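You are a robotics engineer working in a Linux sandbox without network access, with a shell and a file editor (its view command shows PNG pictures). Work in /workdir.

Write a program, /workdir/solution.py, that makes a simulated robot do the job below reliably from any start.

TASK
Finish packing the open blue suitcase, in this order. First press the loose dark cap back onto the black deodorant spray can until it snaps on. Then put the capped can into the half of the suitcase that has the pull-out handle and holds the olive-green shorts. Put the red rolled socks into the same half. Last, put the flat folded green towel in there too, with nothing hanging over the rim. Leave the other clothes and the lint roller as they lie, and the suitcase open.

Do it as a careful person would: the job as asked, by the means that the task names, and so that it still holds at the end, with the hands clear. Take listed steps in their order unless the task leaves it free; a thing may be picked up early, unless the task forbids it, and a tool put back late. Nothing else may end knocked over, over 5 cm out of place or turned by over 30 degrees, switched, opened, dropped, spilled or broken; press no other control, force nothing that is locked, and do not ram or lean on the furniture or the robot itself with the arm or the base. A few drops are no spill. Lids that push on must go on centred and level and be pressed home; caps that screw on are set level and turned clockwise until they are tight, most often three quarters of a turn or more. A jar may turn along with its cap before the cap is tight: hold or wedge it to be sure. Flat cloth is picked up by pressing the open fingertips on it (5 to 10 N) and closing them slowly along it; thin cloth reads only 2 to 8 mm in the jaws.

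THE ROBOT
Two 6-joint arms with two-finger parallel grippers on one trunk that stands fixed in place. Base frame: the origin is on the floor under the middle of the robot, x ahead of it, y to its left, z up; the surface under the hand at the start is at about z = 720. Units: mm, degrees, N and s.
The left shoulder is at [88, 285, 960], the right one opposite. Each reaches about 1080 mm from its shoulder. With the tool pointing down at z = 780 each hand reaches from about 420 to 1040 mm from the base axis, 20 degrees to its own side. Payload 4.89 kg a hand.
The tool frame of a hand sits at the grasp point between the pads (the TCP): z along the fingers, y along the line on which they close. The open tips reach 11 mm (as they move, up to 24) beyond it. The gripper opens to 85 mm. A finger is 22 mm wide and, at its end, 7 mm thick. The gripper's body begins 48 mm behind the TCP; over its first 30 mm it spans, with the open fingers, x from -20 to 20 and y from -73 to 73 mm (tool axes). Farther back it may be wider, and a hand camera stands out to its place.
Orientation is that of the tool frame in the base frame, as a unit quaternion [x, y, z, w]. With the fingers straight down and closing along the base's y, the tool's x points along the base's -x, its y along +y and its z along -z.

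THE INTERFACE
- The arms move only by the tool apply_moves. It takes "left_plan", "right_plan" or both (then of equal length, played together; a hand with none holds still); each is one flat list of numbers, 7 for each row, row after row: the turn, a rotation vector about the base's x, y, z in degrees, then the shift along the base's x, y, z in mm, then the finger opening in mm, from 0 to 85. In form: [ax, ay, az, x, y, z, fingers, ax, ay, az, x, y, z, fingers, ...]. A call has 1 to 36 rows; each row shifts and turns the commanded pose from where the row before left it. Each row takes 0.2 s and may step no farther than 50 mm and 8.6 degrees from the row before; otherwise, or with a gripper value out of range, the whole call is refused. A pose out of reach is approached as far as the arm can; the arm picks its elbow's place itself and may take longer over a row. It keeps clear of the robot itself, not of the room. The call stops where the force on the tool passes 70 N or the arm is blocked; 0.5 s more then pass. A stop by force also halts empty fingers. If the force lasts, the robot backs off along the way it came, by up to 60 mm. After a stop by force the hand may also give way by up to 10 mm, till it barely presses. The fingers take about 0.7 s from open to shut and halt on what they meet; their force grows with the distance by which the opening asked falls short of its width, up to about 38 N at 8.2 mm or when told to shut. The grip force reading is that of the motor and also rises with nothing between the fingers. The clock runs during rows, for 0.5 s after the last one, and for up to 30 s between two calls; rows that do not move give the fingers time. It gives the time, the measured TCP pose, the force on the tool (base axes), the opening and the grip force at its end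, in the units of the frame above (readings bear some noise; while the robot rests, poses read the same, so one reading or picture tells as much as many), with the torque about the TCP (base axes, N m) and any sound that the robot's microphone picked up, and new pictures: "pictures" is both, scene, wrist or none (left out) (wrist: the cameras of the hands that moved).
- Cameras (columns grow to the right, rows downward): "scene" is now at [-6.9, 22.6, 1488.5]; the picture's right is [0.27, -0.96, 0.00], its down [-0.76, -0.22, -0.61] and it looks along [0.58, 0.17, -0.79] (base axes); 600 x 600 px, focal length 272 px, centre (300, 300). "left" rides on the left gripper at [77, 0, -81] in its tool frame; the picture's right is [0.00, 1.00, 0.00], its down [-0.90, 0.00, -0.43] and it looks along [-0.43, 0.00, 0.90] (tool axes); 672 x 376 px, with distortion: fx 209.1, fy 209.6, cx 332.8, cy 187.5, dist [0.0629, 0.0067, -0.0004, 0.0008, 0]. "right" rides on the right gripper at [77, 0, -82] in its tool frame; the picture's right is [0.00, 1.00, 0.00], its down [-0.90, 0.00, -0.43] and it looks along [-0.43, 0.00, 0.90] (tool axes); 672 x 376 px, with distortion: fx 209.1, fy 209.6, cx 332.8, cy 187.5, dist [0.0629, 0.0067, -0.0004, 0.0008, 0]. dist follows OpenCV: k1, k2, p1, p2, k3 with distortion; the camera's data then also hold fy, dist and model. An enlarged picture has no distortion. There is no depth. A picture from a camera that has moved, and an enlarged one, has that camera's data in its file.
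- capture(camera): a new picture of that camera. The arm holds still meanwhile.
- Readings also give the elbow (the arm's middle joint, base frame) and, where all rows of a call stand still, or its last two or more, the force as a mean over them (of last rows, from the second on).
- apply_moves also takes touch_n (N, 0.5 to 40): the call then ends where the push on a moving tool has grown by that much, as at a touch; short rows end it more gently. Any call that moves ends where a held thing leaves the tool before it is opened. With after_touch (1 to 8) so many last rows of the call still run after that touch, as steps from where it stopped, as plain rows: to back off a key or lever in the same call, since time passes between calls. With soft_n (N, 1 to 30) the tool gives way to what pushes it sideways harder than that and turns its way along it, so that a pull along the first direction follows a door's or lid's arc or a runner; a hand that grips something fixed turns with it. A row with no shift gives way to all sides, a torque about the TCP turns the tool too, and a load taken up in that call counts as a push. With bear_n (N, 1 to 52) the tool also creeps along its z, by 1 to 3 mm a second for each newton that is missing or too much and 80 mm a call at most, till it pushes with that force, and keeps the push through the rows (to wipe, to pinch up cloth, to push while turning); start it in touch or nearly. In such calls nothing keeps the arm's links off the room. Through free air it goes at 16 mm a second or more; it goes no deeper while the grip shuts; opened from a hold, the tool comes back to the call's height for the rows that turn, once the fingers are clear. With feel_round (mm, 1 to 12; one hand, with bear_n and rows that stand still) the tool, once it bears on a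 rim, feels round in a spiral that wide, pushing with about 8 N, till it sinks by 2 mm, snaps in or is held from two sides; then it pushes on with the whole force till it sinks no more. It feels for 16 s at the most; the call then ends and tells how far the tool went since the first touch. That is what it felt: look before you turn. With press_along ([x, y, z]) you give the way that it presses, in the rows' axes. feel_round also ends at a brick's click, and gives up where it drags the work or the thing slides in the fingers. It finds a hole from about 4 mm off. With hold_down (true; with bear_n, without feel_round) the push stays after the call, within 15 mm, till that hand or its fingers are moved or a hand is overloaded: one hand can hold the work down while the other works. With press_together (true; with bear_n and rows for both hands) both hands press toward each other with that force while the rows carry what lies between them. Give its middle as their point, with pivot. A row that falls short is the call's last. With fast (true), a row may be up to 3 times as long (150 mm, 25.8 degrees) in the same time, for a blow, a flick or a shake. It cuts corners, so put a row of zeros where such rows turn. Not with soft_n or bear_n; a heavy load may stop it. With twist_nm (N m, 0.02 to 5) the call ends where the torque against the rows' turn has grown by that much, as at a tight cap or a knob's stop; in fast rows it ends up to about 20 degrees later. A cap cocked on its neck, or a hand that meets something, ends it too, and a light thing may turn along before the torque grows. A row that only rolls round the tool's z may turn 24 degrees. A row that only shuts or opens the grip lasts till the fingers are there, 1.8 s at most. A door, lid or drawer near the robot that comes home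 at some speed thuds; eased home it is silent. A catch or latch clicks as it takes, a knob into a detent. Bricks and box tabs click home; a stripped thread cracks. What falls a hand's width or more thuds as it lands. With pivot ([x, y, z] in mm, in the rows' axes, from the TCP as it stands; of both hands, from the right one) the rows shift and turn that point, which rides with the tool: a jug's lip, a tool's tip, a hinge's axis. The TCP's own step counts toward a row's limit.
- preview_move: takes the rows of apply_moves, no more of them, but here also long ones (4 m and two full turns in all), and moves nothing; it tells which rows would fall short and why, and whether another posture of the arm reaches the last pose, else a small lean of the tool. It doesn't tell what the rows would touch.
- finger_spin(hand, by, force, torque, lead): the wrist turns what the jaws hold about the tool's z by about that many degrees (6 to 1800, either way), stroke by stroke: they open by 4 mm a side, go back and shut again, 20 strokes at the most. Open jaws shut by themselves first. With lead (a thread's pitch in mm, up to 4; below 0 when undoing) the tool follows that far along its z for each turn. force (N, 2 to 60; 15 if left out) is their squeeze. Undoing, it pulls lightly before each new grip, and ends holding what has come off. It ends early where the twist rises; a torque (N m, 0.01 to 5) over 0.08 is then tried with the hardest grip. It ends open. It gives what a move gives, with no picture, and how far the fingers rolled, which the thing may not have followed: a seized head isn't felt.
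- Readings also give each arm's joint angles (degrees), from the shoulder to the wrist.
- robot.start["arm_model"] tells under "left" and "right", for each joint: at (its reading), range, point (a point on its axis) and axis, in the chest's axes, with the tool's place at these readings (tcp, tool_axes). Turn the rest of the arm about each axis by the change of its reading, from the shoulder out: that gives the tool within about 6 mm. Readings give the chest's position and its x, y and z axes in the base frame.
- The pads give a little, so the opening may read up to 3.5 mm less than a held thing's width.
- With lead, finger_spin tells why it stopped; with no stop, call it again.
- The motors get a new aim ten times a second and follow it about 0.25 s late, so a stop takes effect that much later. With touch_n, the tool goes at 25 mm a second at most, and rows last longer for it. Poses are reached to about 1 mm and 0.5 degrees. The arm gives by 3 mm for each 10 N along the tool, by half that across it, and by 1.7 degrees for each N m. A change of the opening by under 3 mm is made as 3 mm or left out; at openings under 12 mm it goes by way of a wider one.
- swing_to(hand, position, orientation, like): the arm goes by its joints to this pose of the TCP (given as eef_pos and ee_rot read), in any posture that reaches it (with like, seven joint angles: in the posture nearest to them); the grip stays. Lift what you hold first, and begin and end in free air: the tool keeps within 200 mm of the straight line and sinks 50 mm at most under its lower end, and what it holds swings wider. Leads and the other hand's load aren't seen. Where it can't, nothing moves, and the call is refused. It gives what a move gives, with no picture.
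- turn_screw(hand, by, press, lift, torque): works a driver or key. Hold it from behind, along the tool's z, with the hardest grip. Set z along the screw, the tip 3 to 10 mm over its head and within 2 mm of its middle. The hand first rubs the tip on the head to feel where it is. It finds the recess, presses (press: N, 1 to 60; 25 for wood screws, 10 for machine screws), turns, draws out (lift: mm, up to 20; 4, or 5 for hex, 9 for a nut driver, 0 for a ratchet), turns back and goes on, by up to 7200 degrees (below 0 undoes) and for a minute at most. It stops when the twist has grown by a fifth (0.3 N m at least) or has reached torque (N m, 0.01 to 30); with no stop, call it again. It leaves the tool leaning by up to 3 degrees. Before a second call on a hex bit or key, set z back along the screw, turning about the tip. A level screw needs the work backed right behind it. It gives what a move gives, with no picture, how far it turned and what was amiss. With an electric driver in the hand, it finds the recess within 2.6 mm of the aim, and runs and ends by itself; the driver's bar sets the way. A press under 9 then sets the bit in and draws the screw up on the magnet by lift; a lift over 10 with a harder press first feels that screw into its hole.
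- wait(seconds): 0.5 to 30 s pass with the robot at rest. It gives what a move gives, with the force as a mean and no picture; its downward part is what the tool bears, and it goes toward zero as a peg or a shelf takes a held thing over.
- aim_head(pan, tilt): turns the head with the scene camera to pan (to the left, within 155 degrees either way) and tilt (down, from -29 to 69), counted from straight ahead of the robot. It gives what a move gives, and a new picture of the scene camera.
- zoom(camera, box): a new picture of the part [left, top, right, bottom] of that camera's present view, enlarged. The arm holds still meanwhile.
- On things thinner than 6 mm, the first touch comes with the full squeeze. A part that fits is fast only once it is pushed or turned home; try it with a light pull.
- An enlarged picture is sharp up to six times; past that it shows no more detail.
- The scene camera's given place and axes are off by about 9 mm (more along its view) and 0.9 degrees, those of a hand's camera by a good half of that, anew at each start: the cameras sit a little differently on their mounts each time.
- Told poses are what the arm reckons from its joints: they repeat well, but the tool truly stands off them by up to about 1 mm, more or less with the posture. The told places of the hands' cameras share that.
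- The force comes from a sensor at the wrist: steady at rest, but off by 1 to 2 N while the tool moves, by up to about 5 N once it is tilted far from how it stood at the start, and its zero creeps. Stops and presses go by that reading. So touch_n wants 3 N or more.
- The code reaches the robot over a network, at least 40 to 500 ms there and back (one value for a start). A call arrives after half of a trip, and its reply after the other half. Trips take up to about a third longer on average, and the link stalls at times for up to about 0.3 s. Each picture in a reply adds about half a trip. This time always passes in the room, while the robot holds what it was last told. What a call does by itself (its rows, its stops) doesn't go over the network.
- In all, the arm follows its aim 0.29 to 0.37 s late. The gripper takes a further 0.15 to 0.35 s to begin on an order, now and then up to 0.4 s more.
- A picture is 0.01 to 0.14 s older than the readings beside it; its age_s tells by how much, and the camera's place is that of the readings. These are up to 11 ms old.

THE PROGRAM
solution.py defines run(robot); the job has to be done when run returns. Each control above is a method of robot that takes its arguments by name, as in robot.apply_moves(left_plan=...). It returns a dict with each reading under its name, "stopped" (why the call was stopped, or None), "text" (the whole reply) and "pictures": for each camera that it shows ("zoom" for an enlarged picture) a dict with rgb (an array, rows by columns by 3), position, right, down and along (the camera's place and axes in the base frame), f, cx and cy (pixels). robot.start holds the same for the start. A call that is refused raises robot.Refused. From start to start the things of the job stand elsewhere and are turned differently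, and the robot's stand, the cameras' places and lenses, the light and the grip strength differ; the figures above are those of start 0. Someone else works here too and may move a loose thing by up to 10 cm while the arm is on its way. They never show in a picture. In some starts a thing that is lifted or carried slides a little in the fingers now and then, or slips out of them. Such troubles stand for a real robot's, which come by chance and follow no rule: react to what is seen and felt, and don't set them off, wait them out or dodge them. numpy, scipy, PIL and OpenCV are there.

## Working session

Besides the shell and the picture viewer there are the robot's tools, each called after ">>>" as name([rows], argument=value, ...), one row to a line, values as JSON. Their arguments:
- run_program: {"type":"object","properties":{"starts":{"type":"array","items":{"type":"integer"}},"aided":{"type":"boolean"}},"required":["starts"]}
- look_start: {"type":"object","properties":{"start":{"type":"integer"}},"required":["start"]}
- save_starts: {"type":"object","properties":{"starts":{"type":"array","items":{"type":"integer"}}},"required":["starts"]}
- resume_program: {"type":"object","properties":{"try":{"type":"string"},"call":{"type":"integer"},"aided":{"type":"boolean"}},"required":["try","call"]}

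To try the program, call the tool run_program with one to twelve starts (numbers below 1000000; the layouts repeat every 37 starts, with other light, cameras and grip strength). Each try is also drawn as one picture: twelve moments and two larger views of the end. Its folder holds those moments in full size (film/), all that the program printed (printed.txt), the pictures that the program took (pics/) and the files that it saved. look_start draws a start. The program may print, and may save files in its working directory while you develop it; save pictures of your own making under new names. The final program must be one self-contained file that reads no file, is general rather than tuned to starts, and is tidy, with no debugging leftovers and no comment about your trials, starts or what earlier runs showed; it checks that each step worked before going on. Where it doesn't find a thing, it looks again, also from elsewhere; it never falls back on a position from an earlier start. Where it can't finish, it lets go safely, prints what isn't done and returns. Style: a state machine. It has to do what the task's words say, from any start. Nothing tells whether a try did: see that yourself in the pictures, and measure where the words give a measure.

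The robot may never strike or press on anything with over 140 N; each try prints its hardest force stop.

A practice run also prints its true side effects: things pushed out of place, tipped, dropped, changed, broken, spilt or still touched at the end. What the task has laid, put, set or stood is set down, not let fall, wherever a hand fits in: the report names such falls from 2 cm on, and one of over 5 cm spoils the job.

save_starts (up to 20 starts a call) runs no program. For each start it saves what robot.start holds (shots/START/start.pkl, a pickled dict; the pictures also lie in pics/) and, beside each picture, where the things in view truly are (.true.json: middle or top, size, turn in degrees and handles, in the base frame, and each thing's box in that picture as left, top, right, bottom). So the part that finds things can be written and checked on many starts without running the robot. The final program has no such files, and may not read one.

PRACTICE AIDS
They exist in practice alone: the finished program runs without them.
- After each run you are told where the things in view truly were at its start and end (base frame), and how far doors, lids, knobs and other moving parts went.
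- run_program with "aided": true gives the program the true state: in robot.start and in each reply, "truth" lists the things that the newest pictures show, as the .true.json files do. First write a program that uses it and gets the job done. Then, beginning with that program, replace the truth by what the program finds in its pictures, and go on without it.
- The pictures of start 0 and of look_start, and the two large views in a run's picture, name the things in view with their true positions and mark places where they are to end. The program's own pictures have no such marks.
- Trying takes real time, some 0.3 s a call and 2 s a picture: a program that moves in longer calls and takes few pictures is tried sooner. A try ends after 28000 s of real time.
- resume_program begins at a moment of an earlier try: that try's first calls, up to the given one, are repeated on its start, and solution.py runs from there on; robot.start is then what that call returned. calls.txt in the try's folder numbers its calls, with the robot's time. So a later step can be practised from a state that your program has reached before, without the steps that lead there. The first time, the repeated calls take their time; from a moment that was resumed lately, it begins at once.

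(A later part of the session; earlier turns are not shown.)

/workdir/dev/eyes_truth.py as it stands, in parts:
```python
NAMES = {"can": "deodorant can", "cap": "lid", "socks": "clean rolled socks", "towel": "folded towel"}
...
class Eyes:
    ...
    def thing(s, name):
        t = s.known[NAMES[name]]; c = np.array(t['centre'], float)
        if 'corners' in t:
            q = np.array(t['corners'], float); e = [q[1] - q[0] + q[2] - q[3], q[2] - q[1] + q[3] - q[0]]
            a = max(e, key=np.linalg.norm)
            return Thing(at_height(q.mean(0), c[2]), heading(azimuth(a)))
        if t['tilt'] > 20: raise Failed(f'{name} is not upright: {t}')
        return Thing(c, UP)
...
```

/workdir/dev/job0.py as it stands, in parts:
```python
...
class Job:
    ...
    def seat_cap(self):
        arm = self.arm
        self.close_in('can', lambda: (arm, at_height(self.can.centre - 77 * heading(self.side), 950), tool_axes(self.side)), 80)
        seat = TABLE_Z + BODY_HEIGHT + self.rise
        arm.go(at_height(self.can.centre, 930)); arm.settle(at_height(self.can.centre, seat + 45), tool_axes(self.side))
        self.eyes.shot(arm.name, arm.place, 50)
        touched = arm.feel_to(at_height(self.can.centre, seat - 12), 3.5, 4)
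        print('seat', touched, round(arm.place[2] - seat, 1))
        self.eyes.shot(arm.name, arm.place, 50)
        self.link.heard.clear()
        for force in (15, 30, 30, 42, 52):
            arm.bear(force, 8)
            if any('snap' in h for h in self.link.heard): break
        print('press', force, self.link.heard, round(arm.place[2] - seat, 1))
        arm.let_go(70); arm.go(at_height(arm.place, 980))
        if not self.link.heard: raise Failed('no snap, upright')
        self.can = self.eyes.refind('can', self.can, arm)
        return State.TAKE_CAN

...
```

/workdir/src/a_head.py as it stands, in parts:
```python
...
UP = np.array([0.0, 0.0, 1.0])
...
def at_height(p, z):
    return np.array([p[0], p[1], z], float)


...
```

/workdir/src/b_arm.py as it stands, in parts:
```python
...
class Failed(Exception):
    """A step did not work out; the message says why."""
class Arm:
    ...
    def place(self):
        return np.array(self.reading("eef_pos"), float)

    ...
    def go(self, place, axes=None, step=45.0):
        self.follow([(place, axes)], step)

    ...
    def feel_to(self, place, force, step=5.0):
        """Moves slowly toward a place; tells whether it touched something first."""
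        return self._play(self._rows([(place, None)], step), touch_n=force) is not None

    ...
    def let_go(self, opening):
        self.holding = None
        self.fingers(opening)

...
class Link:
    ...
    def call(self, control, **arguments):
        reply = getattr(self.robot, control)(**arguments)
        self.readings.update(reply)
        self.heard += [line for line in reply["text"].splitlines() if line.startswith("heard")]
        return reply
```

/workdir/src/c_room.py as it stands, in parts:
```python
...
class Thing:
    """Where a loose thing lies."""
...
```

View /workdir/tmp/m.png

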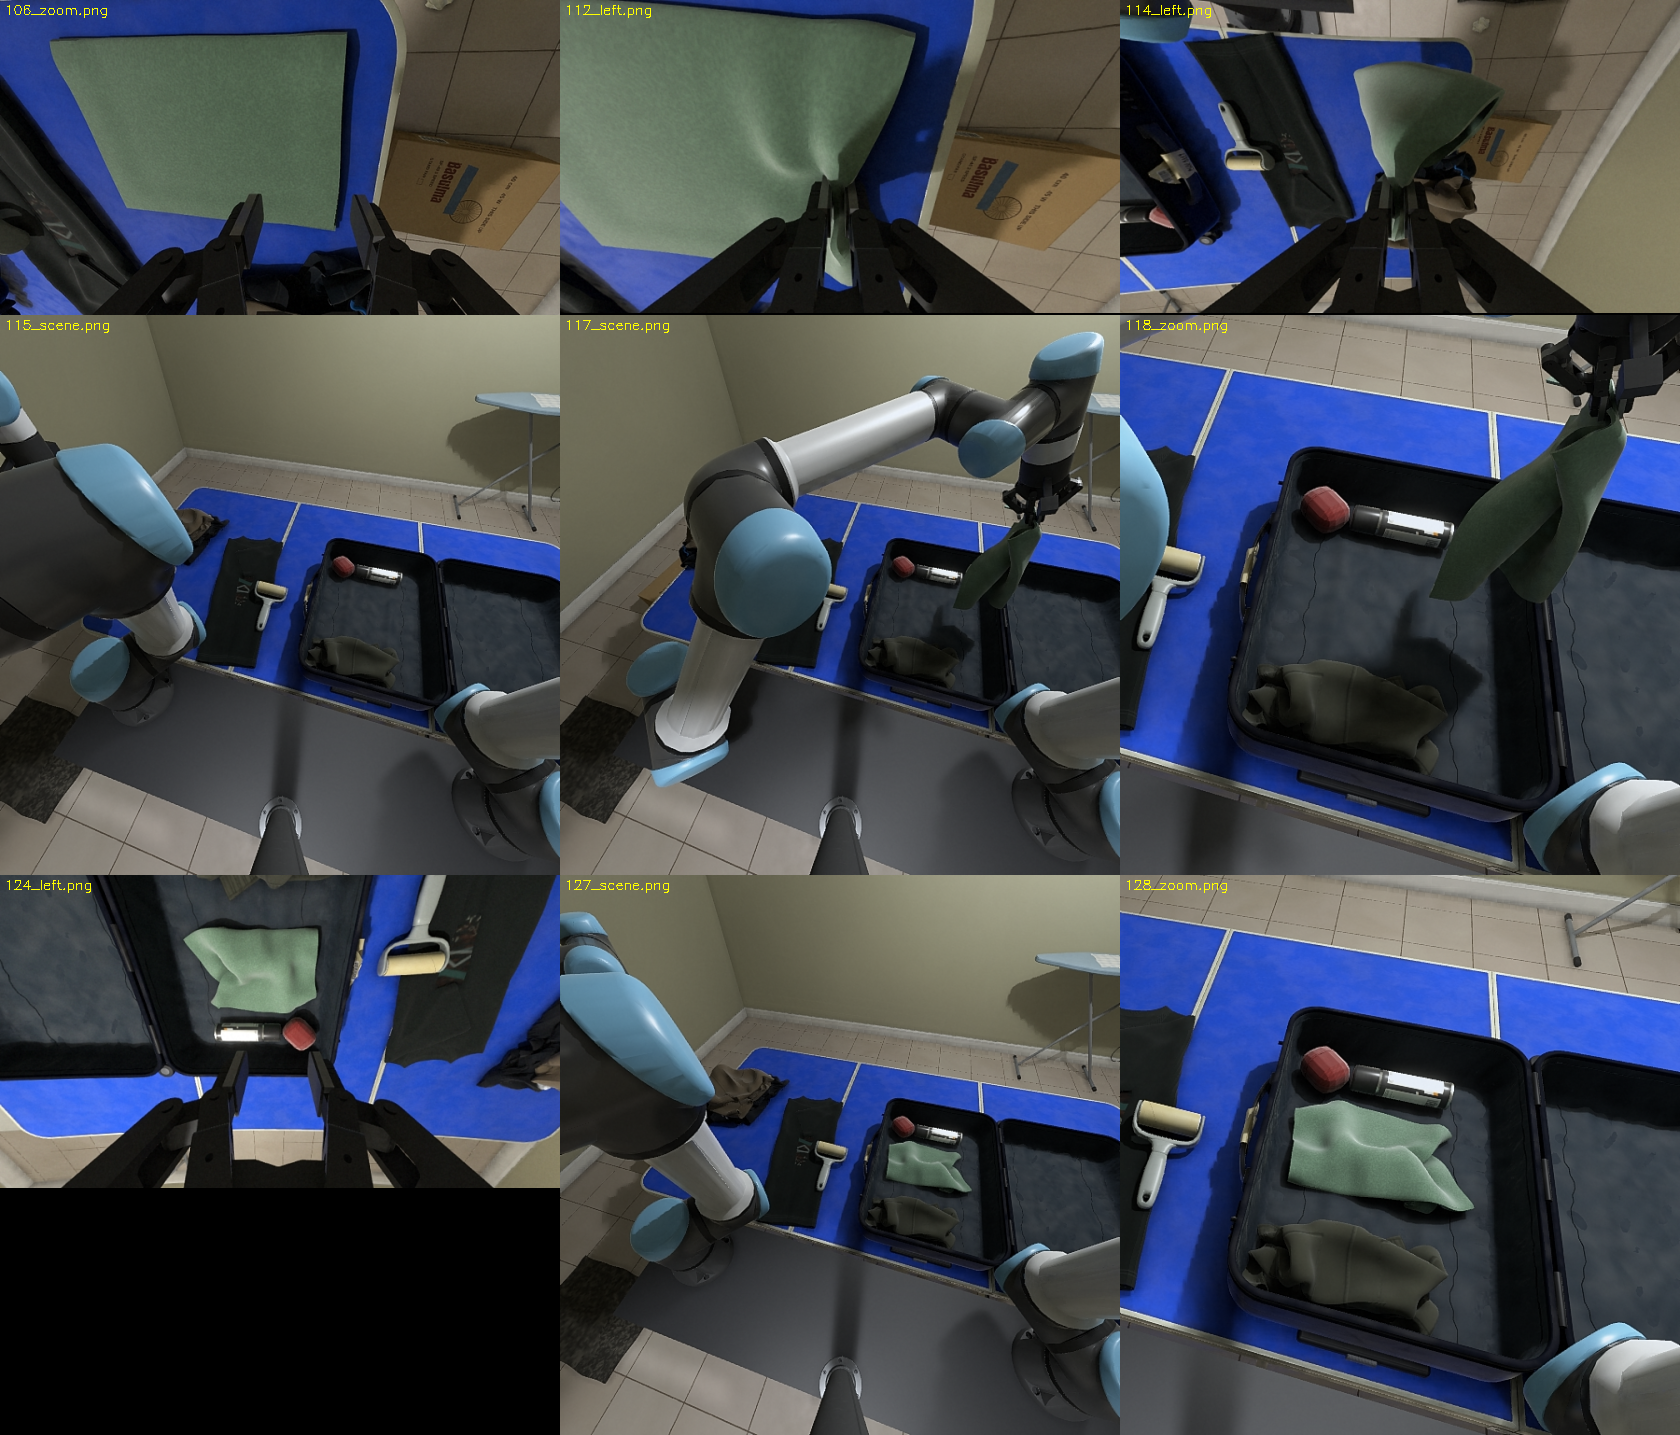

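```bash
cd /workdir; python3 - <<'E'
s=open('dev/eyes_truth.py').read()
s=s.replace("""        t = s.known[NAMES[name]]; c""","""        if name == 'cap' and 'lid' not in s.known: return Thing(at_height(np.array(s.known['suitcase']['centre']) + [-161, 244, 0], 741), UP)
        t = s.known[NAMES[name]]; c""")
open('dev/eyes_truth.py','w').write(s)
s=open('dev/job0.py').read()
s=s.replace("""        touched = arm.feel_to(at_height(self.can.centre, seat - 12), 3.5, 4)
""","""        f0 = self.link.call('wait', seconds=1.0)[arm.name + '_contact_force'][2]
        touched = arm.feel_to(at_height(self.can.centre, seat - 12), 3.5, 4)
""")
s=s.replace("for force in (15, 30, 30, 42, 52):","for force in (15, 32, 50):")
s=s.replace("""        arm.let_go(70); arm.go(at_height(arm.place, 980))
        if not self.link.heard: raise Failed('no snap, upright')
""","""        z = arm.place[2]; goal = arm.place + 8 * UP
        arm.go(goal, step=6); arm.go(goal, step=6)
        f1 = self.link.call('wait', seconds=1.0)[arm.name + '_contact_force'][2]
        print('pull', f0, f1, round(arm.place[2] - z, 1))
        arm.feel_to(at_height(arm.place, z - 8), 3.5, 2)
        arm.let_go(70); arm.go(at_height(arm.place, 980))
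""")
open('dev/job0.py','w').write(s)
E
cat src/a_head.py src/b_arm.py src/c_room.py dev/eyes_truth.py dev/job0.py dev/logwrap.py > solution.py
```

```text
(no output)
```

>>> run_program(starts=[1,2,3,4,5,6,12,13,28,36], aided=true)

```text
start 1: the program ran to its end; ended at 169 s after 117 calls; force stops 0; side effects: none; picture: runs/012_start1/film.png
truly, at the start (base frame, mm): deodorant can middle [332.0, 85.0, 797.0], turned -23.0 degrees; suitcase middle [561.0, -184.0, 780.0], turned -90.0 degrees; clean rolled socks middle [750.0, 70.0, 748.0]; folded towel middle [402.0, 600.0, 725.0], its own corners [[507.0, 751.0, 723.0], [499.0, 749.0, 729.0], [500.0, 451.0, 728.0], [503.0, 453.0, 723.0]], 53% lying open; baggage label middle [578.0, 17.0, 816.0], its own corners [[547.0, 16.0, 794.0], [618.0, 19.0, 798.0], [587.0, 17.0, 829.0], [564.0, 17.0, 835.0]], 24% lying open; lint roller middle [505.0, 158.0, 745.0], turned -86.0 degrees; grey lint roller roll middle [582.0, 163.0, 748.0], turned to -0.7 degrees (shut 0.0, open 360.0); dirt-bike t-shirt middle [589.0, 277.0, 726.0], its own corners (two of the hem, then the upper outer ends) [[279.0, 222.0, 731.0], [278.0, 219.0, 727.0], [778.0, 245.0, 725.0], [758.0, 372.0, 732.0]], the middle of its top edge [858.0, 323.0, 722.0], 51% lying open; third lock dial middle [407.0, 2.0, 782.0], turned to 252.0 degrees (shut 0.0, open 324.0); second lock dial middle [392.0, 2.0, 782.0], turned to 72.0 degrees (shut 0.0, open 324.0); lid middle [400.0, 60.0, 741.0], turned -90.0 degrees; first lock dial middle [378.0, 2.0, 782.0], turned to 144.0 degrees (shut 0.0, open 324.0); back right wheel middle [872.0, -345.0, 754.0], turned to 0.0 degrees (shut 0.0, open 360.0); suitcase pull handle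 middle [457.0, -198.0, 734.0], slid to 0.0 (shut 0.0, open 400.0)
truly, at the end (base frame, mm): deodorant can middle [745.0, -217.0, 770.0], turned -180.0 degrees; suitcase middle [561.0, -184.0, 780.0], turned -90.0 degrees; clean rolled socks middle [744.0, -81.0, 774.0]; folded towel middle [595.0, -180.0, 757.0], its own corners [[685.0, -80.0, 770.0], [687.0, -63.0, 801.0], [718.0, -296.0, 749.0], [689.0, -289.0, 749.0]], 46% lying open; lock-side suitcase hook middle [405.0, -810.0, 815.0], turned to 90.0 degrees (shut 0.0, open 90.0); suitcase lid middle [562.0, -603.0, 750.0], turned to 180.0 degrees (shut 0.0, open 180.0)
truly, parts that move: grey lint roller roll turns from 0 (shut) to 360 (open) degrees: -0.7 at the start, -0.7 to -0.7 on the way, -0.7 at the end; third lock dial turns from 0 (shut) to 324 (open) degrees: 252 at the start, 252 to 252 on the way, 252 at the end; second lock dial turns from 0 (shut) to 324 (open) degrees: 72 at the start, 72 to 72 on the way, 72 at the end; first lock dial turns from 0 (shut) to 324 (open) degrees: 144 at the start, 144 to 144 on the way, 144 at the end; back right wheel turns from 0 (shut) to 360 (open) degrees: 0 at the start, 0 to 0 on the way, 0 at the end; suitcase pull handle slides from 0 (shut) to 400 (open) mm: 0 at the start, 0 to 0 on the way, 0 at the end; suitcase lid turns from 0 (shut) to 180 (open) degrees: 180 at the start, 180 to 180 on the way, 180 at the end; pull handle release button slides from 0 (shut) to 4 (open) mm: -0 at the start, -0 to -0 on the way, -0 at the end
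cap gap 6.8 115
seat True 0.0
press 50 [] -8.9
pull 0.0 12.6 0.3
can grasp left 210 41
can down True 769.6
socks left 15 105
socks bed 10 225
socks down True 778.0
towel width 7.7
towel width 7.1
end State.DONE 168.6

start 2: the program ran to its end; ended at 171 s after 117 calls; force stops 0; side effects: none; picture: runs/012_start2/film.png
truly, at the start (base frame, mm): deodorant can middle [329.0, 92.0, 797.0], turned 165.0 degrees; suitcase middle [611.0, -184.0, 780.0], turned -90.0 degrees; clean rolled socks middle [800.0, 70.0, 748.0]; folded towel middle [452.0, 600.0, 725.0], its own corners [[557.0, 751.0, 723.0], [549.0, 749.0, 729.0], [550.0, 451.0, 728.0], [553.0, 453.0, 723.0]], 53% lying open; baggage label middle [628.0, 17.0, 816.0], its own corners [[597.0, 16.0, 794.0], [668.0, 19.0, 798.0], [637.0, 17.0, 829.0], [614.0, 17.0, 835.0]], 24% lying open; olive shorts middle [431.0, -156.0, 770.0], its own corners (two of the hem, then the upper outer ends) [[358.0, -39.0, 792.0], [358.0, -257.0, 756.0], [516.0, -234.0, 747.0], [473.0, -24.0, 747.0]], the middle of its top edge [474.0, -155.0, 747.0], 27% lying open; lint roller middle [555.0, 158.0, 745.0], turned -86.0 degrees; grey lint roller roll middle [632.0, 163.0, 748.0], turned to -0.7 degrees (shut 0.0, open 360.0); first lock dial middle [428.0, 2.0, 782.0], turned to 144.0 degrees (shut 0.0, open 324.0); suitcase pull handle middle [507.0, -198.0, 734.0], slid to 0.0 (shut 0.0, open 400.0); lid middle [450.0, 60.0, 741.0], turned -90.0 degrees; dirt-bike t-shirt middle [639.0, 277.0, 726.0], its own corners (two of the hem, then the upper outer ends) [[329.0, 222.0, 731.0], [328.0, 219.0, 727.0], [828.0, 245.0, 725.0], [808.0, 371.0, 732.0]], the middle of its top edge [908.0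, 323.0, 722.0], 51% lying open; pull handle release button middle [325.0, -198.0, 734.0], slid to -0.0 (shut 0.0, open 4.0)
truly, at the end (base frame, mm): deodorant can middle [774.0, -199.0, 770.0], turned 0.0 degrees; suitcase middle [611.0, -184.0, 780.0], turned -90.0 degrees; clean rolled socks middle [794.0, -80.0, 774.0]; folded towel middle [635.0, -177.0, 760.0], its own corners [[729.0, -130.0, 749.0], [737.0, -24.0, 749.0], [745.0, -300.0, 763.0], [606.0, -239.0, 749.0]], 42% lying open; lock-side suitcase hook middle [455.0, -810.0, 815.0], turned to 90.0 degrees (shut 0.0, open 90.0); suitcase lid middle [612.0, -603.0, 750.0], turned to 180.0 degrees (shut 0.0, open 180.0)
truly, parts that move: grey lint roller roll turns from 0 (shut) to 360 (open) degrees: -0.7 at the start, -0.7 to -0.7 on the way, -0.7 at the end; first lock dial turns from 0 (shut) to 324 (open) degrees: 144 at the start, 144 to 144 on the way, 144 at the end; suitcase pull handle slides from 0 (shut) to 400 (open) mm: 0 at the start, 0 to 0 on the way, 0 at the end; pull handle release button slides from 0 (shut) to 4 (open) mm: -0 at the start, -0 to -0 on the way, -0 at the end; suitcase lid turns from 0 (shut) to 180 (open) degrees: 180 at the start, 180 to 180 on the way, 180 at the end; second lock dial turns from 0 (shut) to 324 (open) degrees: 72 at the start, 72 to 72 on the way, 72 at the end; third lock dial turns from 0 (shut) to 324 (open) degrees: 252 at the start, 252 to 252 on the way, 252 at the end; back left castor turns from 0 (shut) to 360 (open) degrees: 2.2 at the start, 2.2 to 2.6 on the way, 2.6 at the end
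cap gap 15.4 100
seat True 0.0
press 50 [] -9.8
pull -0.1 7.7 0.6
can grasp right 180 41
can down True 771.5
socks left 15 105
socks bed -1 30
socks down True 777.2
towel width 7.5
towel width 6.7
end State.DONE 170.8

start 3: the program ran to its end; ended at 167 s after 117 calls; force stops 0; side effects: none; picture: runs/012_start3/film.png
truly, at the start (base frame, mm): deodorant can middle [296.0, 78.0, 797.0], turned 7.0 degrees; suitcase middle [561.0, -184.0, 780.0], turned -90.0 degrees; clean rolled socks middle [750.0, 70.0, 748.0]; folded towel middle [402.0, 600.0, 725.0], its own corners [[507.0, 751.0, 723.0], [499.0, 749.0, 729.0], [500.0, 451.0, 728.0], [503.0, 453.0, 723.0]], 53% lying open; dirt-bike t-shirt middle [589.0, 277.0, 726.0], its own corners (two of the hem, then the upper outer ends) [[279.0, 222.0, 731.0], [278.0, 219.0, 727.0], [778.0, 245.0, 725.0], [758.0, 372.0, 732.0]], the middle of its top edge [858.0, 323.0, 722.0], 51% lying open; grey lint roller roll middle [582.0, 163.0, 748.0], turned to -0.7 degrees (shut 0.0, open 360.0); lint roller middle [505.0, 158.0, 745.0], turned -86.0 degrees; olive shorts middle [381.0, -156.0, 770.0], its own corners (two of the hem, then the upper outer ends) [[308.0, -39.0, 792.0], [308.0, -257.0, 756.0], [466.0, -234.0, 747.0], [423.0, -24.0, 747.0]], the middle of its top edge [424.0, -155.0, 747.0], 27% lying open; baggage label middle [578.0, 17.0, 816.0], its own corners [[547.0, 16.0, 794.0], [618.0, 19.0, 798.0], [587.0, 17.0, 829.0], [564.0, 17.0, 835.0]], 24% lying open; suitcase pull handle middle [457.0, -198.0, 734.0], slid to 0.0 (shut 0.0, open 400.0)
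truly, at the end (base frame, mm): deodorant can middle [739.0, -215.0, 770.0], turned -180.0 degrees; suitcase middle [561.0, -184.0, 780.0], turned -90.0 degrees; clean rolled socks middle [745.0, -77.0, 774.0]; folded towel middle [582.0, -189.0, 761.0], its own corners [[646.0, -105.0, 749.0], [684.0, -84.0, 775.0], [653.0, -245.0, 749.0], [551.0, -260.0, 749.0]], 36% lying open; lock-side suitcase hook middle [405.0, -810.0, 815.0], turned to 90.0 degrees (shut 0.0, open 90.0); suitcase lid middle [562.0, -603.0, 750.0], turned to 180.0 degrees (shut 0.0, open 180.0)
truly, parts that move: grey lint roller roll turns from 0 (shut) to 360 (open) degrees: -0.7 at the start, -0.7 to -0.7 on the way, -0.7 at the end; suitcase pull handle slides from 0 (shut) to 400 (open) mm: 0 at the start, 0 to 0 on the way, 0 at the end; suitcase lid turns from 0 (shut) to 180 (open) degrees: 180 at the start, 180 to 180 on the way, 180 at the end; first lock dial turns from 0 (shut) to 324 (open) degrees: 144 at the start, 144 to 144 on the way, 144 at the end; second lock dial turns from 0 (shut) to 324 (open) degrees: 72 at the start, 72 to 72 on the way, 72 at the end; pull handle release button slides from 0 (shut) to 4 (open) mm: -0 at the start, -0 to -0 on the way, -0 at the end; third lock dial turns from 0 (shut) to 324 (open) degrees: 252 at the start, 252 to 252 on the way, 252 at the end; back right wheel turns from 0 (shut) to 360 (open) degrees: 0 at the start, 0 to 0 on the way, 0 at the end
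cap gap 15.4 100
seat True -0.2
press 50 [] -7.5
pull 0.4 12.9 0.7
can grasp left 200 41
can down True 770.3
socks left 15 105
socks bed 10 225
socks down True 777.1
towel width 9.9
towel width 9.5
end State.DONE 166.4

start 4: the program ran to its end; ended at 167 s after 117 calls; force stops 0; side effects: none; picture: runs/012_start4/film.png
truly, at the start (base frame, mm): deodorant can middle [327.0, 133.0, 797.0], turned -107.0 degrees; suitcase middle [612.0, -134.0, 780.0], turned -90.0 degrees; clean rolled socks middle [800.0, 120.0, 748.0]; folded towel middle [452.0, 650.0, 725.0], its own corners [[557.0, 802.0, 723.0], [549.0, 799.0, 729.0], [550.0, 501.0, 728.0], [553.0, 503.0, 723.0]], 53% lying open; baggage label middle [628.0, 68.0, 816.0], its own corners [[597.0, 67.0, 794.0], [668.0, 69.0, 798.0], [637.0, 68.0, 829.0], [614.0, 67.0, 835.0]], 24% lying open; olive shorts middle [431.0, -106.0, 770.0], its own corners (two of the hem, then the upper outer ends) [[358.0, 11.0, 792.0], [358.0, -207.0, 756.0], [516.0, -184.0, 747.0], [473.0, 26.0, 747.0]], the middle of its top edge [474.0, -105.0, 747.0], 27% lying open; third lock dial middle [457.0, 52.0, 782.0], turned to 252.0 degrees (shut 0.0, open 324.0); second lock dial middle [442.0, 52.0, 782.0], turned to 72.0 degrees (shut 0.0, open 324.0); suitcase pull handle middle [507.0, -148.0, 734.0], slid to 0.0 (shut 0.0, open 400.0); first lock dial middle [428.0, 52.0, 782.0], turned to 144.0 degrees (shut 0.0, open 324.0); dirt-bike t-shirt middle [639.0, 327.0, 726.0], its own corners (two of the hem, then the upper outer ends) [[329.0, 272.0, 731.0], [328.0, 269.0, 727.0], [828.0, 295.0, 725.0], [808.0, 422.0, 732.0]], the middle of its top edge [908.0, 374.0, 722.0], 51% lying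 open; lid middle [450.0, 110.0, 741.0], turned -90.0 degrees; grey lint roller roll middle [632.0, 213.0, 748.0], turned to -0.7 degrees (shut 0.0, open 360.0); pull handle release button middle [325.0, -148.0, 734.0], slid to -0.0 (shut 0.0, open 4.0)
truly, at the end (base frame, mm): deodorant can middle [788.0, -165.0, 770.0], turned 180.0 degrees; suitcase middle [612.0, -134.0, 780.0], turned -90.0 degrees; clean rolled socks middle [796.0, -36.0, 778.0]; folded towel middle [643.0, -132.0, 755.0], its own corners [[733.0, -11.0, 749.0], [721.0, 12.0, 764.0], [746.0, -279.0, 749.0], [726.0, -211.0, 749.0]], 48% lying open; lock-side suitcase hook middle [455.0, -760.0, 815.0], turned to 90.0 degrees (shut 0.0, open 90.0); suitcase lid middle [612.0, -553.0, 750.0], turned to 180.0 degrees (shut 0.0, open 180.0)
truly, parts that move: third lock dial turns from 0 (shut) to 324 (open) degrees: 252 at the start, 252 to 252 on the way, 252 at the end; second lock dial turns from 0 (shut) to 324 (open) degrees: 72 at the start, 72 to 72 on the way, 72 at the end; suitcase pull handle slides from 0 (shut) to 400 (open) mm: 0 at the start, 0 to 0 on the way, 0 at the end; first lock dial turns from 0 (shut) to 324 (open) degrees: 144 at the start, 144 to 144 on the way, 144 at the end; grey lint roller roll turns from 0 (shut) to 360 (open) degrees: -0.7 at the start, -0.7 to -0.7 on the way, -0.7 at the end; pull handle release button slides from 0 (shut) to 4 (open) mm: -0 at the start, -0 to -0 on the way, -0 at the end; suitcase lid turns from 0 (shut) to 180 (open) degrees: 180 at the start, 180 to 180 on the way, 180 at the end; back right wheel turns from 0 (shut) to 360 (open) degrees: 0 at the start, 0 to 0 on the way, 0 at the end
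cap gap 16.3 105
seat True 0.1
press 50 [] -8.9
pull 0.2 16.5 0.5
can grasp left 200 41
can down True 770.2
socks left 14 105
socks bed 10 225
socks down True 812.3
towel width 7.1
towel width 6.8
end State.DONE 166.9

start 5: the program ran to its end; ended at 165 s after 116 calls; force stops 0; side effects: none; picture: runs/012_start5/film.png
truly, at the start (base frame, mm): deodorant can middle [252.0, 88.0, 797.0], turned -154.0 degrees; suitcase middle [511.0, -184.0, 780.0], turned -90.0 degrees; clean rolled socks middle [700.0, 70.0, 748.0]; folded towel middle [352.0, 600.0, 725.0], its own corners [[457.0, 751.0, 723.0], [449.0, 749.0, 729.0], [450.0, 451.0, 728.0], [453.0, 453.0, 723.0]], 53% lying open; baggage label middle [528.0, 17.0, 816.0], its own corners [[497.0, 16.0, 794.0], [568.0, 19.0, 798.0], [537.0, 17.0, 829.0], [514.0, 17.0, 835.0]], 24% lying open; suitcase pull handle middle [407.0, -198.0, 734.0], slid to 0.0 (shut 0.0, open 400.0); olive shorts middle [331.0, -156.0, 770.0], its own corners (two of the hem, then the upper outer ends) [[258.0, -39.0, 792.0], [258.0, -257.0, 756.0], [416.0, -234.0, 747.0], [373.0, -24.0, 747.0]], the middle of its top edge [374.0, -155.0, 747.0], 27% lying open; grey lint roller roll middle [532.0, 163.0, 748.0], turned to -0.7 degrees (shut 0.0, open 360.0); third lock dial middle [357.0, 2.0, 782.0], turned to 252.0 degrees (shut 0.0, open 324.0); lint roller middle [455.0, 158.0, 745.0], turned -86.0 degrees; second lock dial middle [342.0, 2.0, 782.0], turned to 72.0 degrees (shut 0.0, open 324.0); dirt-bike t-shirt middle [539.0, 277.0, 726.0], its own corners (two of the hem, then the upper outer ends) [[229.0, 222.0, 731.0], [228.0, 219.0, 727.0], [728.0, 245.0, 725.0], [708.0, 372.0, 732.0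]], the middle of its top edge [808.0, 323.0, 722.0], 51% lying open; first lock dial middle [328.0, 2.0, 782.0], turned to 144.0 degrees (shut 0.0, open 324.0)
truly, at the end (base frame, mm): deodorant can middle [685.0, -215.0, 770.0], turned -180.0 degrees; suitcase middle [511.0, -184.0, 780.0], turned -90.0 degrees; clean rolled socks middle [675.0, -113.0, 787.0]; folded towel middle [536.0, -173.0, 760.0], its own corners [[642.0, -103.0, 749.0], [641.0, -31.0, 749.0], [654.0, -247.0, 749.0], [499.0, -222.0, 749.0]], 40% lying open; lock-side suitcase hook middle [355.0, -810.0, 815.0], turned to 90.0 degrees (shut 0.0, open 90.0); suitcase lid middle [512.0, -603.0, 750.0], turned to 180.0 degrees (shut 0.0, open 180.0); trousers middle [718.0, 710.0, 769.0], its own corners (two of the hem, then the upper outer ends) [[580.0, 572.0, 786.0], [757.0, 538.0, 801.0], [800.0, 746.0, 740.0], [599.0, 842.0, 735.0]], the middle of its top edge [750.0, 784.0, 769.0], 21% lying open
truly, parts that move: suitcase pull handle slides from 0 (shut) to 400 (open) mm: 0 at the start, 0 to 0 on the way, 0 at the end; grey lint roller roll turns from 0 (shut) to 360 (open) degrees: -0.7 at the start, -0.7 to -0.7 on the way, -0.7 at the end; third lock dial turns from 0 (shut) to 324 (open) degrees: 252 at the start, 252 to 252 on the way, 252 at the end; second lock dial turns from 0 (shut) to 324 (open) degrees: 72 at the start, 72 to 72 on the way, 72 at the end; first lock dial turns from 0 (shut) to 324 (open) degrees: 144 at the start, 144 to 144 on the way, 144 at the end; suitcase lid turns from 0 (shut) to 180 (open) degrees: 180 at the start, 180 to 180 on the way, 180 at the end; pull handle release button slides from 0 (shut) to 4 (open) mm: -0 at the start, -0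 to -0 on the way, -0 at the end; back left castor turns from 0 (shut) to 360 (open) degrees: 2.3 at the start, 2.3 to 2.4 on the way, 2.4 at the end
cap gap 15.4 100
seat True -0.1
press 32 ['heard: snap'] -7.8
pull 0.2 -0.5 3.5
can grasp left 190 41
can down True 770.1
socks left 15 105
socks bed 10 225
socks down True 820.4
towel width 6.8
towel width 6.1
end State.DONE 164.2

start 6: the program ran to its end; ended at 199 s after 117 calls; force stops 0; side effects: none; picture: runs/012_start6/film.png
truly, at the start (base frame, mm): deodorant can middle [343.0, 183.0, 797.0], turned -74.0 degrees; suitcase middle [612.0, -84.0, 780.0], turned -90.0 degrees; clean rolled socks middle [800.0, 170.0, 748.0]; folded towel middle [452.0, 700.0, 725.0], its own corners [[557.0, 852.0, 723.0], [549.0, 849.0, 729.0], [550.0, 551.0, 728.0], [553.0, 553.0, 723.0]], 53% lying open; olive shorts middle [431.0, -56.0, 770.0], its own corners (two of the hem, then the upper outer ends) [[358.0, 61.0, 792.0], [358.0, -157.0, 756.0], [516.0, -134.0, 747.0], [473.0, 76.0, 747.0]], the middle of its top edge [474.0, -55.0, 747.0], 27% lying open; lint roller middle [555.0, 258.0, 745.0], turned -86.0 degrees; dirt-bike t-shirt middle [639.0, 377.0, 726.0], its own corners (two of the hem, then the upper outer ends) [[329.0, 322.0, 731.0], [328.0, 319.0, 727.0], [828.0, 345.0, 725.0], [808.0, 472.0, 732.0]], the middle of its top edge [908.0, 424.0, 722.0], 51% lying open; suitcase pull handle middle [507.0, -98.0, 734.0], slid to 0.0 (shut 0.0, open 400.0); grey lint roller roll middle [632.0, 263.0, 748.0], turned to -0.7 degrees (shut 0.0, open 360.0); baggage label middle [628.0, 118.0, 816.0], its own corners [[597.0, 117.0, 794.0], [668.0, 119.0, 798.0], [637.0, 118.0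, 829.0], [614.0, 117.0, 835.0]], 24% lying open; third lock dial middle [457.0, 102.0, 782.0], turned to 252.0 degrees (shut 0.0, open 324.0); second lock dial middle [442.0, 102.0, 782.0], turned to 72.0 degrees (shut 0.0, open 324.0); first lock dial middle [428.0, 102.0, 782.0], turned to 144.0 degrees (shut 0.0, open 324.0); lid middle [450.0, 160.0, 741.0], turned -90.0 degrees
truly, at the end (base frame, mm): deodorant can middle [788.0, -115.0, 770.0], turned 180.0 degrees; suitcase middle [612.0, -84.0, 780.0], turned -90.0 degrees; clean rolled socks middle [794.0, 19.0, 774.0]; folded towel middle [641.0, -85.0, 760.0], its own corners [[734.0, 15.0, 749.0], [720.0, 36.0, 806.0], [760.0, -126.0, 749.0], [605.0, -148.0, 749.0]], 41% lying open; lock-side suitcase hook middle [455.0, -710.0, 815.0], turned to 90.0 degrees (shut 0.0, open 90.0); suitcase lid middle [612.0, -503.0, 750.0], turned to 180.0 degrees (shut 0.0, open 180.0)
truly, parts that move: suitcase pull handle slides from 0 (shut) to 400 (open) mm: 0 at the start, 0 to 0 on the way, 0 at the end; grey lint roller roll turns from 0 (shut) to 360 (open) degrees: -0.7 at the start, -0.7 to -0.7 on the way, -0.7 at the end; third lock dial turns from 0 (shut) to 324 (open) degrees: 252 at the start, 252 to 252 on the way, 252 at the end; second lock dial turns from 0 (shut) to 324 (open) degrees: 72 at the start, 72 to 72 on the way, 72 at the end; first lock dial turns from 0 (shut) to 324 (open) degrees: 144 at the start, 144 to 144 on the way, 144 at the end; suitcase lid turns from 0 (shut) to 180 (open) degrees: 180 at the start, 180 to 180 on the way, 180 at the end; pull handle release button slides from 0 (shut) to 4 (open) mm: -0 at the start, -0 to -0 on the way, -0 at the end; back left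 castor turns from 0 (shut) to 360 (open) degrees: 2.3 at the start, 2.3 to 2.5 on the way, 2.5 at the end
cap gap 16.3 105
seat True -0.2
press 50 [] -10.0
pull 0.0 15.9 0.3
can grasp left 200 41
can down True 770.8
socks left 14 105
socks bed 10 225
socks down True 777.3
towel width 8.4
towel width 7.9
end State.DONE 197.8

start 12: the program ran to its end; ended at 169 s after 118 calls; force stops 0; side effects: none; picture: runs/012_start12/film.png
truly, at the start (base frame, mm): deodorant can middle [281.0, 124.0, 797.0], turned 161.0 degrees; suitcase middle [511.0, -134.0, 780.0], turned -90.0 degrees; clean rolled socks middle [700.0, 120.0, 748.0]; folded towel middle [352.0, 650.0, 725.0], its own corners [[457.0, 801.0, 723.0], [449.0, 799.0, 729.0], [450.0, 501.0, 728.0], [453.0, 503.0, 723.0]], 53% lying open; baggage label middle [528.0, 67.0, 816.0], its own corners [[497.0, 66.0, 794.0], [568.0, 69.0, 798.0], [537.0, 67.0, 829.0], [514.0, 67.0, 835.0]], 24% lying open; suitcase pull handle middle [407.0, -148.0, 734.0], slid to 0.0 (shut 0.0, open 400.0); olive shorts middle [331.0, -106.0, 770.0], its own corners (two of the hem, then the upper outer ends) [[258.0, 11.0, 792.0], [258.0, -207.0, 756.0], [416.0, -184.0, 747.0], [373.0, 26.0, 747.0]], the middle of its top edge [374.0, -105.0, 747.0], 27% lying open; grey lint roller roll middle [532.0, 213.0, 748.0], turned to -0.7 degrees (shut 0.0, open 360.0); lint roller middle [455.0, 208.0, 745.0], turned -86.0 degrees; dirt-bike t-shirt middle [539.0, 327.0, 726.0], its own corners (two of the hem, then the upper outer ends) [[229.0, 272.0, 731.0], [228.0, 269.0, 727.0], [728.0, 295.0, 725.0], [708.0, 422.0, 732.0]], the middle of its top edge [808.0, 373.0, 722.0], 51% lying open;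 first lock dial middle [328.0, 52.0, 782.0], turned to 144.0 degrees (shut 0.0, open 324.0)
truly, at the end (base frame, mm): deodorant can middle [716.0, -165.0, 770.0], turned 180.0 degrees; suitcase middle [511.0, -134.0, 780.0], turned -90.0 degrees; clean rolled socks middle [694.0, -29.0, 774.0]; folded towel middle [528.0, -128.0, 762.0], its own corners [[629.0, -77.0, 749.0], [600.0, -19.0, 749.0], [637.0, -235.0, 749.0], [502.0, -205.0, 749.0]], 39% lying open; lock-side suitcase hook middle [355.0, -760.0, 815.0], turned to 90.0 degrees (shut 0.0, open 90.0); suitcase lid middle [512.0, -553.0, 750.0], turned to 180.0 degrees (shut 0.0, open 180.0); wheel-side suitcase hook middle [710.0, -760.0, 815.0], turned to 90.0 degrees (shut 0.0, open 90.0)
truly, parts that move: suitcase pull handle slides from 0 (shut) to 400 (open) mm: 0 at the start, 0 to 0 on the way, 0 at the end; grey lint roller roll turns from 0 (shut) to 360 (open) degrees: -0.7 at the start, -0.7 to -0.7 on the way, -0.7 at the end; first lock dial turns from 0 (shut) to 324 (open) degrees: 144 at the start, 144 to 144 on the way, 144 at the end; suitcase lid turns from 0 (shut) to 180 (open) degrees: 180 at the start, 180 to 180 on the way, 180 at the end; second lock dial turns from 0 (shut) to 324 (open) degrees: 72 at the start, 72 to 72 on the way, 72 at the end; pull handle release button slides from 0 (shut) to 4 (open) mm: -0 at the start, -0 to -0 on the way, -0 at the end; third lock dial turns from 0 (shut) to 324 (open) degrees: 252 at the start, 252 to 252 on the way, 252 at the end; back right wheel turns from 0 (shut) to 360 (open) degrees: 0 at the start, 0 to 0 on the way, 0 at the end
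cap gap 4.8 125
seat True -0.1
press 50 [] -9.0
pull 0.4 12.4 0.2
can grasp left 220 41
can down True 771.4
socks left 15 105
socks bed 10 225
socks down True 777.9
towel width 10.0
towel width 7.2
end State.DONE 168.3

start 13: the program ran to its end; ended at 97 s after 84 calls; force stops 0; side effects: none; picture: runs/012_start13/film.png
truly, at the start (base frame, mm): deodorant can middle [229.0, 136.0, 797.0], turned 115.0 degrees; suitcase middle [511.0, -134.0, 780.0], turned -90.0 degrees; clean rolled socks middle [700.0, 120.0, 748.0]; folded towel middle [352.0, 650.0, 725.0], its own corners [[457.0, 801.0, 723.0], [449.0, 799.0, 729.0], [450.0, 501.0, 728.0], [453.0, 503.0, 723.0]], 53% lying open; baggage label middle [528.0, 67.0, 816.0], its own corners [[497.0, 66.0, 794.0], [568.0, 69.0, 798.0], [537.0, 67.0, 829.0], [514.0, 67.0, 835.0]], 24% lying open; suitcase pull handle middle [407.0, -148.0, 734.0], slid to 0.0 (shut 0.0, open 400.0); olive shorts middle [331.0, -106.0, 770.0], its own corners (two of the hem, then the upper outer ends) [[258.0, 11.0, 792.0], [258.0, -207.0, 756.0], [416.0, -184.0, 747.0], [373.0, 26.0, 747.0]], the middle of its top edge [374.0, -105.0, 747.0], 27% lying open; dirt-bike t-shirt middle [539.0, 327.0, 726.0], its own corners (two of the hem, then the upper outer ends) [[229.0, 272.0, 731.0], [228.0, 269.0, 727.0], [728.0, 295.0, 725.0], [708.0, 422.0, 732.0]], the middle of its top edge [808.0, 373.0, 722.0], 51% lying open; flower-print t-shirt middle [716.0, 660.0, 739.0], its own corners (two of the hem, then the upper outer ends) [[741.0, 697.0, 727.0], [588.0, 736.0, 761.0], [625.0, 617.0, 742.0], [873.0, 687.0, 732.0]], the middle of its top edge [860.0, 597.0, 722.0], 22% lying open; grey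 lint roller roll middle [532.0, 213.0, 748.0], turned to -0.7 degrees (shut 0.0, open 360.0); trousers middle [718.0, 760.0, 769.0], its own corners (two of the hem, then the upper outer ends) [[580.0, 622.0, 786.0], [757.0, 588.0, 801.0], [800.0, 796.0, 740.0], [599.0, 892.0, 735.0]], the middle of its top edge [750.0, 834.0, 769.0], 21% lying open; lint roller middle [455.0, 208.0, 745.0], turned -86.0 degrees; back left castor middle [802.0, 11.0, 754.0], turned to 2.2 degrees (shut 0.0, open 360.0); back left wheel middle [822.0, 1.0, 754.0], turned to -0.0 degrees (shut 0.0, open 360.0)
truly, at the end (base frame, mm): deodorant can middle [377.0, 90.0, 744.0], turned -86.0 degrees; suitcase middle [512.0, -134.0, 780.0], turned -90.0 degrees; clean rolled socks middle [700.0, 120.0, 748.0]; folded towel middle [352.0, 650.0, 725.0], its own corners [[457.0, 801.0, 723.0], [449.0, 799.0, 729.0], [450.0, 501.0, 728.0], [453.0, 503.0, 723.0]], 53% lying open; lock-side suitcase hook middle [355.0, -761.0, 815.0], turned to 90.0 degrees (shut 0.0, open 90.0); suitcase lid middle [512.0, -553.0, 750.0], turned to 180.0 degrees (shut 0.0, open 180.0); wheel-side suitcase hook middle [710.0, -761.0, 815.0], turned to 90.0 degrees (shut 0.0, open 90.0)
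truly, parts that move: suitcase pull handle slides from 0 (shut) to 400 (open) mm: 0 at the start, 0 to 0 on the way, 0 at the end; grey lint roller roll turns from 0 (shut) to 360 (open) degrees: -0.7 at the start, -11.8 to -0.7 on the way, -11.8 at the end; back left castor turns from 0 (shut) to 360 (open) degrees: 2.2 at the start, 2.2 to 2.2 on the way, 2.2 at the end; back left wheel turns from 0 (shut) to 360 (open) degrees: -0 at the start, -0 to -0 on the way, -0 at the end; suitcase lid turns from 0 (shut) to 180 (open) degrees: 180 at the start, 180 to 180 on the way, 180 at the end; first lock dial turns from 0 (shut) to 324 (open) degrees: 144 at the start, 144 to 144 on the way, 144 at the end; second lock dial turns from 0 (shut) to 324 (open) degrees: 72 at the start, 72 to 72 on the way, 72 at the end; pull handle release button slides from 0 (shut) to 4 (open) mm: -0 at the start, -0 to -0 on the way, -0 at the end
cap gap 15.4 100
seat True -0.3
press 32 ['heard: snap'] -7.4
pull 0.4 -1.6 1.8
can grasp left 190 41
  ! lay_can 83.8 Slipped the can slipped out of the fingers
  ! take_can 91.8 Failed can is not upright: {'name': 'deodorant can', 'centre': [377.0, 90.0, 744.0], 'size': [48.0, 48.0, 154.0], 'yaw': -86.0, 'tilt': 90, 'foot_top_z': [714.0, 774.0]}
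end State.TAKE_CAN 96.3

start 28: the program ran to its end; ended at 189 s after 117 calls; force stops 0; side effects: none; picture: runs/012_start28/film.png
truly, at the start (base frame, mm): deodorant can middle [283.0, 140.0, 797.0], turned -164.0 degrees; suitcase middle [511.0, -134.0, 780.0], turned -90.0 degrees; clean rolled socks middle [700.0, 120.0, 748.0]; folded towel middle [352.0, 650.0, 725.0], its own corners [[457.0, 801.0, 723.0], [449.0, 799.0, 729.0], [450.0, 501.0, 728.0], [453.0, 503.0, 723.0]], 53% lying open; baggage label middle [528.0, 67.0, 816.0], its own corners [[497.0, 66.0, 794.0], [568.0, 69.0, 798.0], [537.0, 67.0, 829.0], [514.0, 67.0, 835.0]], 24% lying open; grey lint roller roll middle [532.0, 213.0, 748.0], turned to -0.7 degrees (shut 0.0, open 360.0); dirt-bike t-shirt middle [539.0, 327.0, 726.0], its own corners (two of the hem, then the upper outer ends) [[229.0, 272.0, 731.0], [228.0, 269.0, 727.0], [728.0, 295.0, 725.0], [708.0, 422.0, 732.0]], the middle of its top edge [808.0, 373.0, 722.0], 51% lying open; lint roller middle [455.0, 208.0, 745.0], turned -86.0 degrees; suitcase pull handle middle [407.0, -148.0, 734.0], slid to 0.0 (shut 0.0, open 400.0); olive shorts middle [331.0, -106.0, 770.0], its own corners (two of the hem, then the upper outer ends) [[258.0, 11.0, 792.0], [258.0, -207.0, 756.0], [416.0, -184.0, 747.0], [373.0, 26.0, 747.0]], the middle of its top edge [374.0, -105.0, 747.0], 27% lying open; back left castor middle [802.0, 11.0, 754.0], turned to 2.2 degrees (shut 0.0, open 360.0); back left wheel middle [822.0, 1.0, 754.0], turned to -0.0 degrees (shut 0.0, open 360.0)
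truly, at the end (base frame, mm): deodorant can middle [691.0, -167.0, 770.0], turned 179.0 degrees; suitcase middle [511.0, -134.0, 780.0], turned -90.0 degrees; clean rolled socks middle [695.0, -28.0, 774.0]; folded towel middle [538.0, -128.0, 761.0], its own corners [[622.0, -87.0, 749.0], [637.0, 22.0, 749.0], [656.0, -249.0, 749.0], [469.0, -172.0, 749.0]], 42% lying open; lock-side suitcase hook middle [355.0, -760.0, 815.0], turned to 90.0 degrees (shut 0.0, open 90.0); suitcase lid middle [512.0, -553.0, 750.0], turned to 180.0 degrees (shut 0.0, open 180.0); wheel-side suitcase hook middle [710.0, -760.0, 815.0], turned to 90.0 degrees (shut 0.0, open 90.0)
truly, parts that move: grey lint roller roll turns from 0 (shut) to 360 (open) degrees: -0.7 at the start, -0.7 to -0.7 on the way, -0.7 at the end; suitcase pull handle slides from 0 (shut) to 400 (open) mm: 0 at the start, 0 to 0 on the way, 0 at the end; back left castor turns from 0 (shut) to 360 (open) degrees: 2.2 at the start, 2.2 to 2.4 on the way, 2.4 at the end; back left wheel turns from 0 (shut) to 360 (open) degrees: -0 at the start, -0 to -0 on the way, -0 at the end; suitcase lid turns from 0 (shut) to 180 (open) degrees: 180 at the start, 180 to 180 on the way, 180 at the end; first lock dial turns from 0 (shut) to 324 (open) degrees: 144 at the start, 144 to 144 on the way, 144 at the end; second lock dial turns from 0 (shut) to 324 (open) degrees: 72 at the start, 72 to 72 on the way, 72 at the end; pull handle release button slides from 0 (shut) to 4 (open) mm: -0 at the start, -0 to -0 on the way, -0 at the end
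cap gap 7.2 110
seat True 0.0
press 50 ['heard: snap'] -20.7
pull -0.1 -1.5 4.0
can grasp left 190 41
can down True 772.8
socks left 15 105
socks bed 10 225
socks down True 777.4
towel width 8.0
towel width 7.5
end State.DONE 187.7

start 36: the program ran to its end; ended at 197 s after 115 calls; force stops 0; side effects: none; picture: runs/012_start36/film.png
truly, at the start (base frame, mm): deodorant can middle [244.0, 122.0, 797.0], turned -85.0 degrees; suitcase middle [511.0, -134.0, 780.0], turned -90.0 degrees; clean rolled socks middle [700.0, 120.0, 748.0]; folded towel middle [352.0, 650.0, 725.0], its own corners [[457.0, 801.0, 723.0], [449.0, 799.0, 729.0], [450.0, 501.0, 728.0], [453.0, 503.0, 723.0]], 53% lying open; baggage label middle [528.0, 67.0, 816.0], its own corners [[497.0, 66.0, 794.0], [568.0, 69.0, 798.0], [537.0, 67.0, 829.0], [514.0, 67.0, 835.0]], 24% lying open; suitcase pull handle middle [407.0, -148.0, 734.0], slid to 0.0 (shut 0.0, open 400.0); dirt-bike t-shirt middle [539.0, 327.0, 726.0], its own corners (two of the hem, then the upper outer ends) [[229.0, 272.0, 731.0], [228.0, 269.0, 727.0], [728.0, 295.0, 725.0], [708.0, 422.0, 732.0]], the middle of its top edge [808.0, 373.0, 722.0], 51% lying open; olive shorts middle [331.0, -106.0, 770.0], its own corners (two of the hem, then the upper outer ends) [[258.0, 11.0, 792.0], [258.0, -207.0, 756.0], [416.0, -184.0, 747.0], [373.0, 26.0, 747.0]], the middle of its top edge [374.0, -105.0, 747.0], 27% lying open; grey lint roller roll middle [532.0, 213.0, 748.0], turned to -0.7 degrees (shut 0.0, open 360.0); lint roller middle [455.0, 208.0, 745.0], turned -86.0 degrees; back left castor middle [802.0, 11.0, 754.0], turned to 2.2 degrees (shut 0.0, open 360.0); back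 left wheel middle [822.0, 1.0, 754.0], turned to -0.0 degrees (shut 0.0, open 360.0)
truly, at the end (base frame, mm): deodorant can middle [692.0, -166.0, 770.0], turned -180.0 degrees; suitcase middle [511.0, -134.0, 780.0], turned -90.0 degrees; clean rolled socks middle [695.0, -30.0, 774.0]; folded towel middle [527.0, -134.0, 759.0], its own corners [[620.0, -86.0, 749.0], [578.0, -24.0, 749.0], [648.0, -234.0, 749.0], [547.0, -187.0, 749.0]], 41% lying open; lock-side suitcase hook middle [355.0, -760.0, 815.0], turned to 90.0 degrees (shut 0.0, open 90.0); suitcase lid middle [512.0, -553.0, 750.0], turned to 180.0 degrees (shut 0.0, open 180.0); wheel-side suitcase hook middle [710.0, -760.0, 815.0], turned to 90.0 degrees (shut 0.0, open 90.0)
truly, parts that move: suitcase pull handle slides from 0 (shut) to 400 (open) mm: 0 at the start, 0 to 0 on the way, 0 at the end; grey lint roller roll turns from 0 (shut) to 360 (open) degrees: -0.7 at the start, -0.7 to -0.7 on the way, -0.7 at the end; back left castor turns from 0 (shut) to 360 (open) degrees: 2.2 at the start, 2.2 to 2.3 on the way, 2.3 at the end; back left wheel turns from 0 (shut) to 360 (open) degrees: -0 at the start, -0 to -0 on the way, -0 at the end; suitcase lid turns from 0 (shut) to 180 (open) degrees: 180 at the start, 180 to 180 on the way, 180 at the end; third lock dial turns from 0 (shut) to 324 (open) degrees: 252 at the start, 252 to 252 on the way, 252 at the end; pull handle release button slides from 0 (shut) to 4 (open) mm: -0 at the start, -0 to -0 on the way, -0 at the end; first lock dial turns from 0 (shut) to 324 (open) degrees: 144 at the start, 144 to 144 on the way, 144 at the end
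cap gap 15.4 100
seat True -0.1
press 15 ['heard: snap'] -1.0
pull -0.4 -2.2 8.4
can grasp left 210 41
can down True 770.3
socks left 15 105
socks bed 10 225
socks down True 775.8
towel width 9.5
towel width 8.2
end State.DONE 195.6
```

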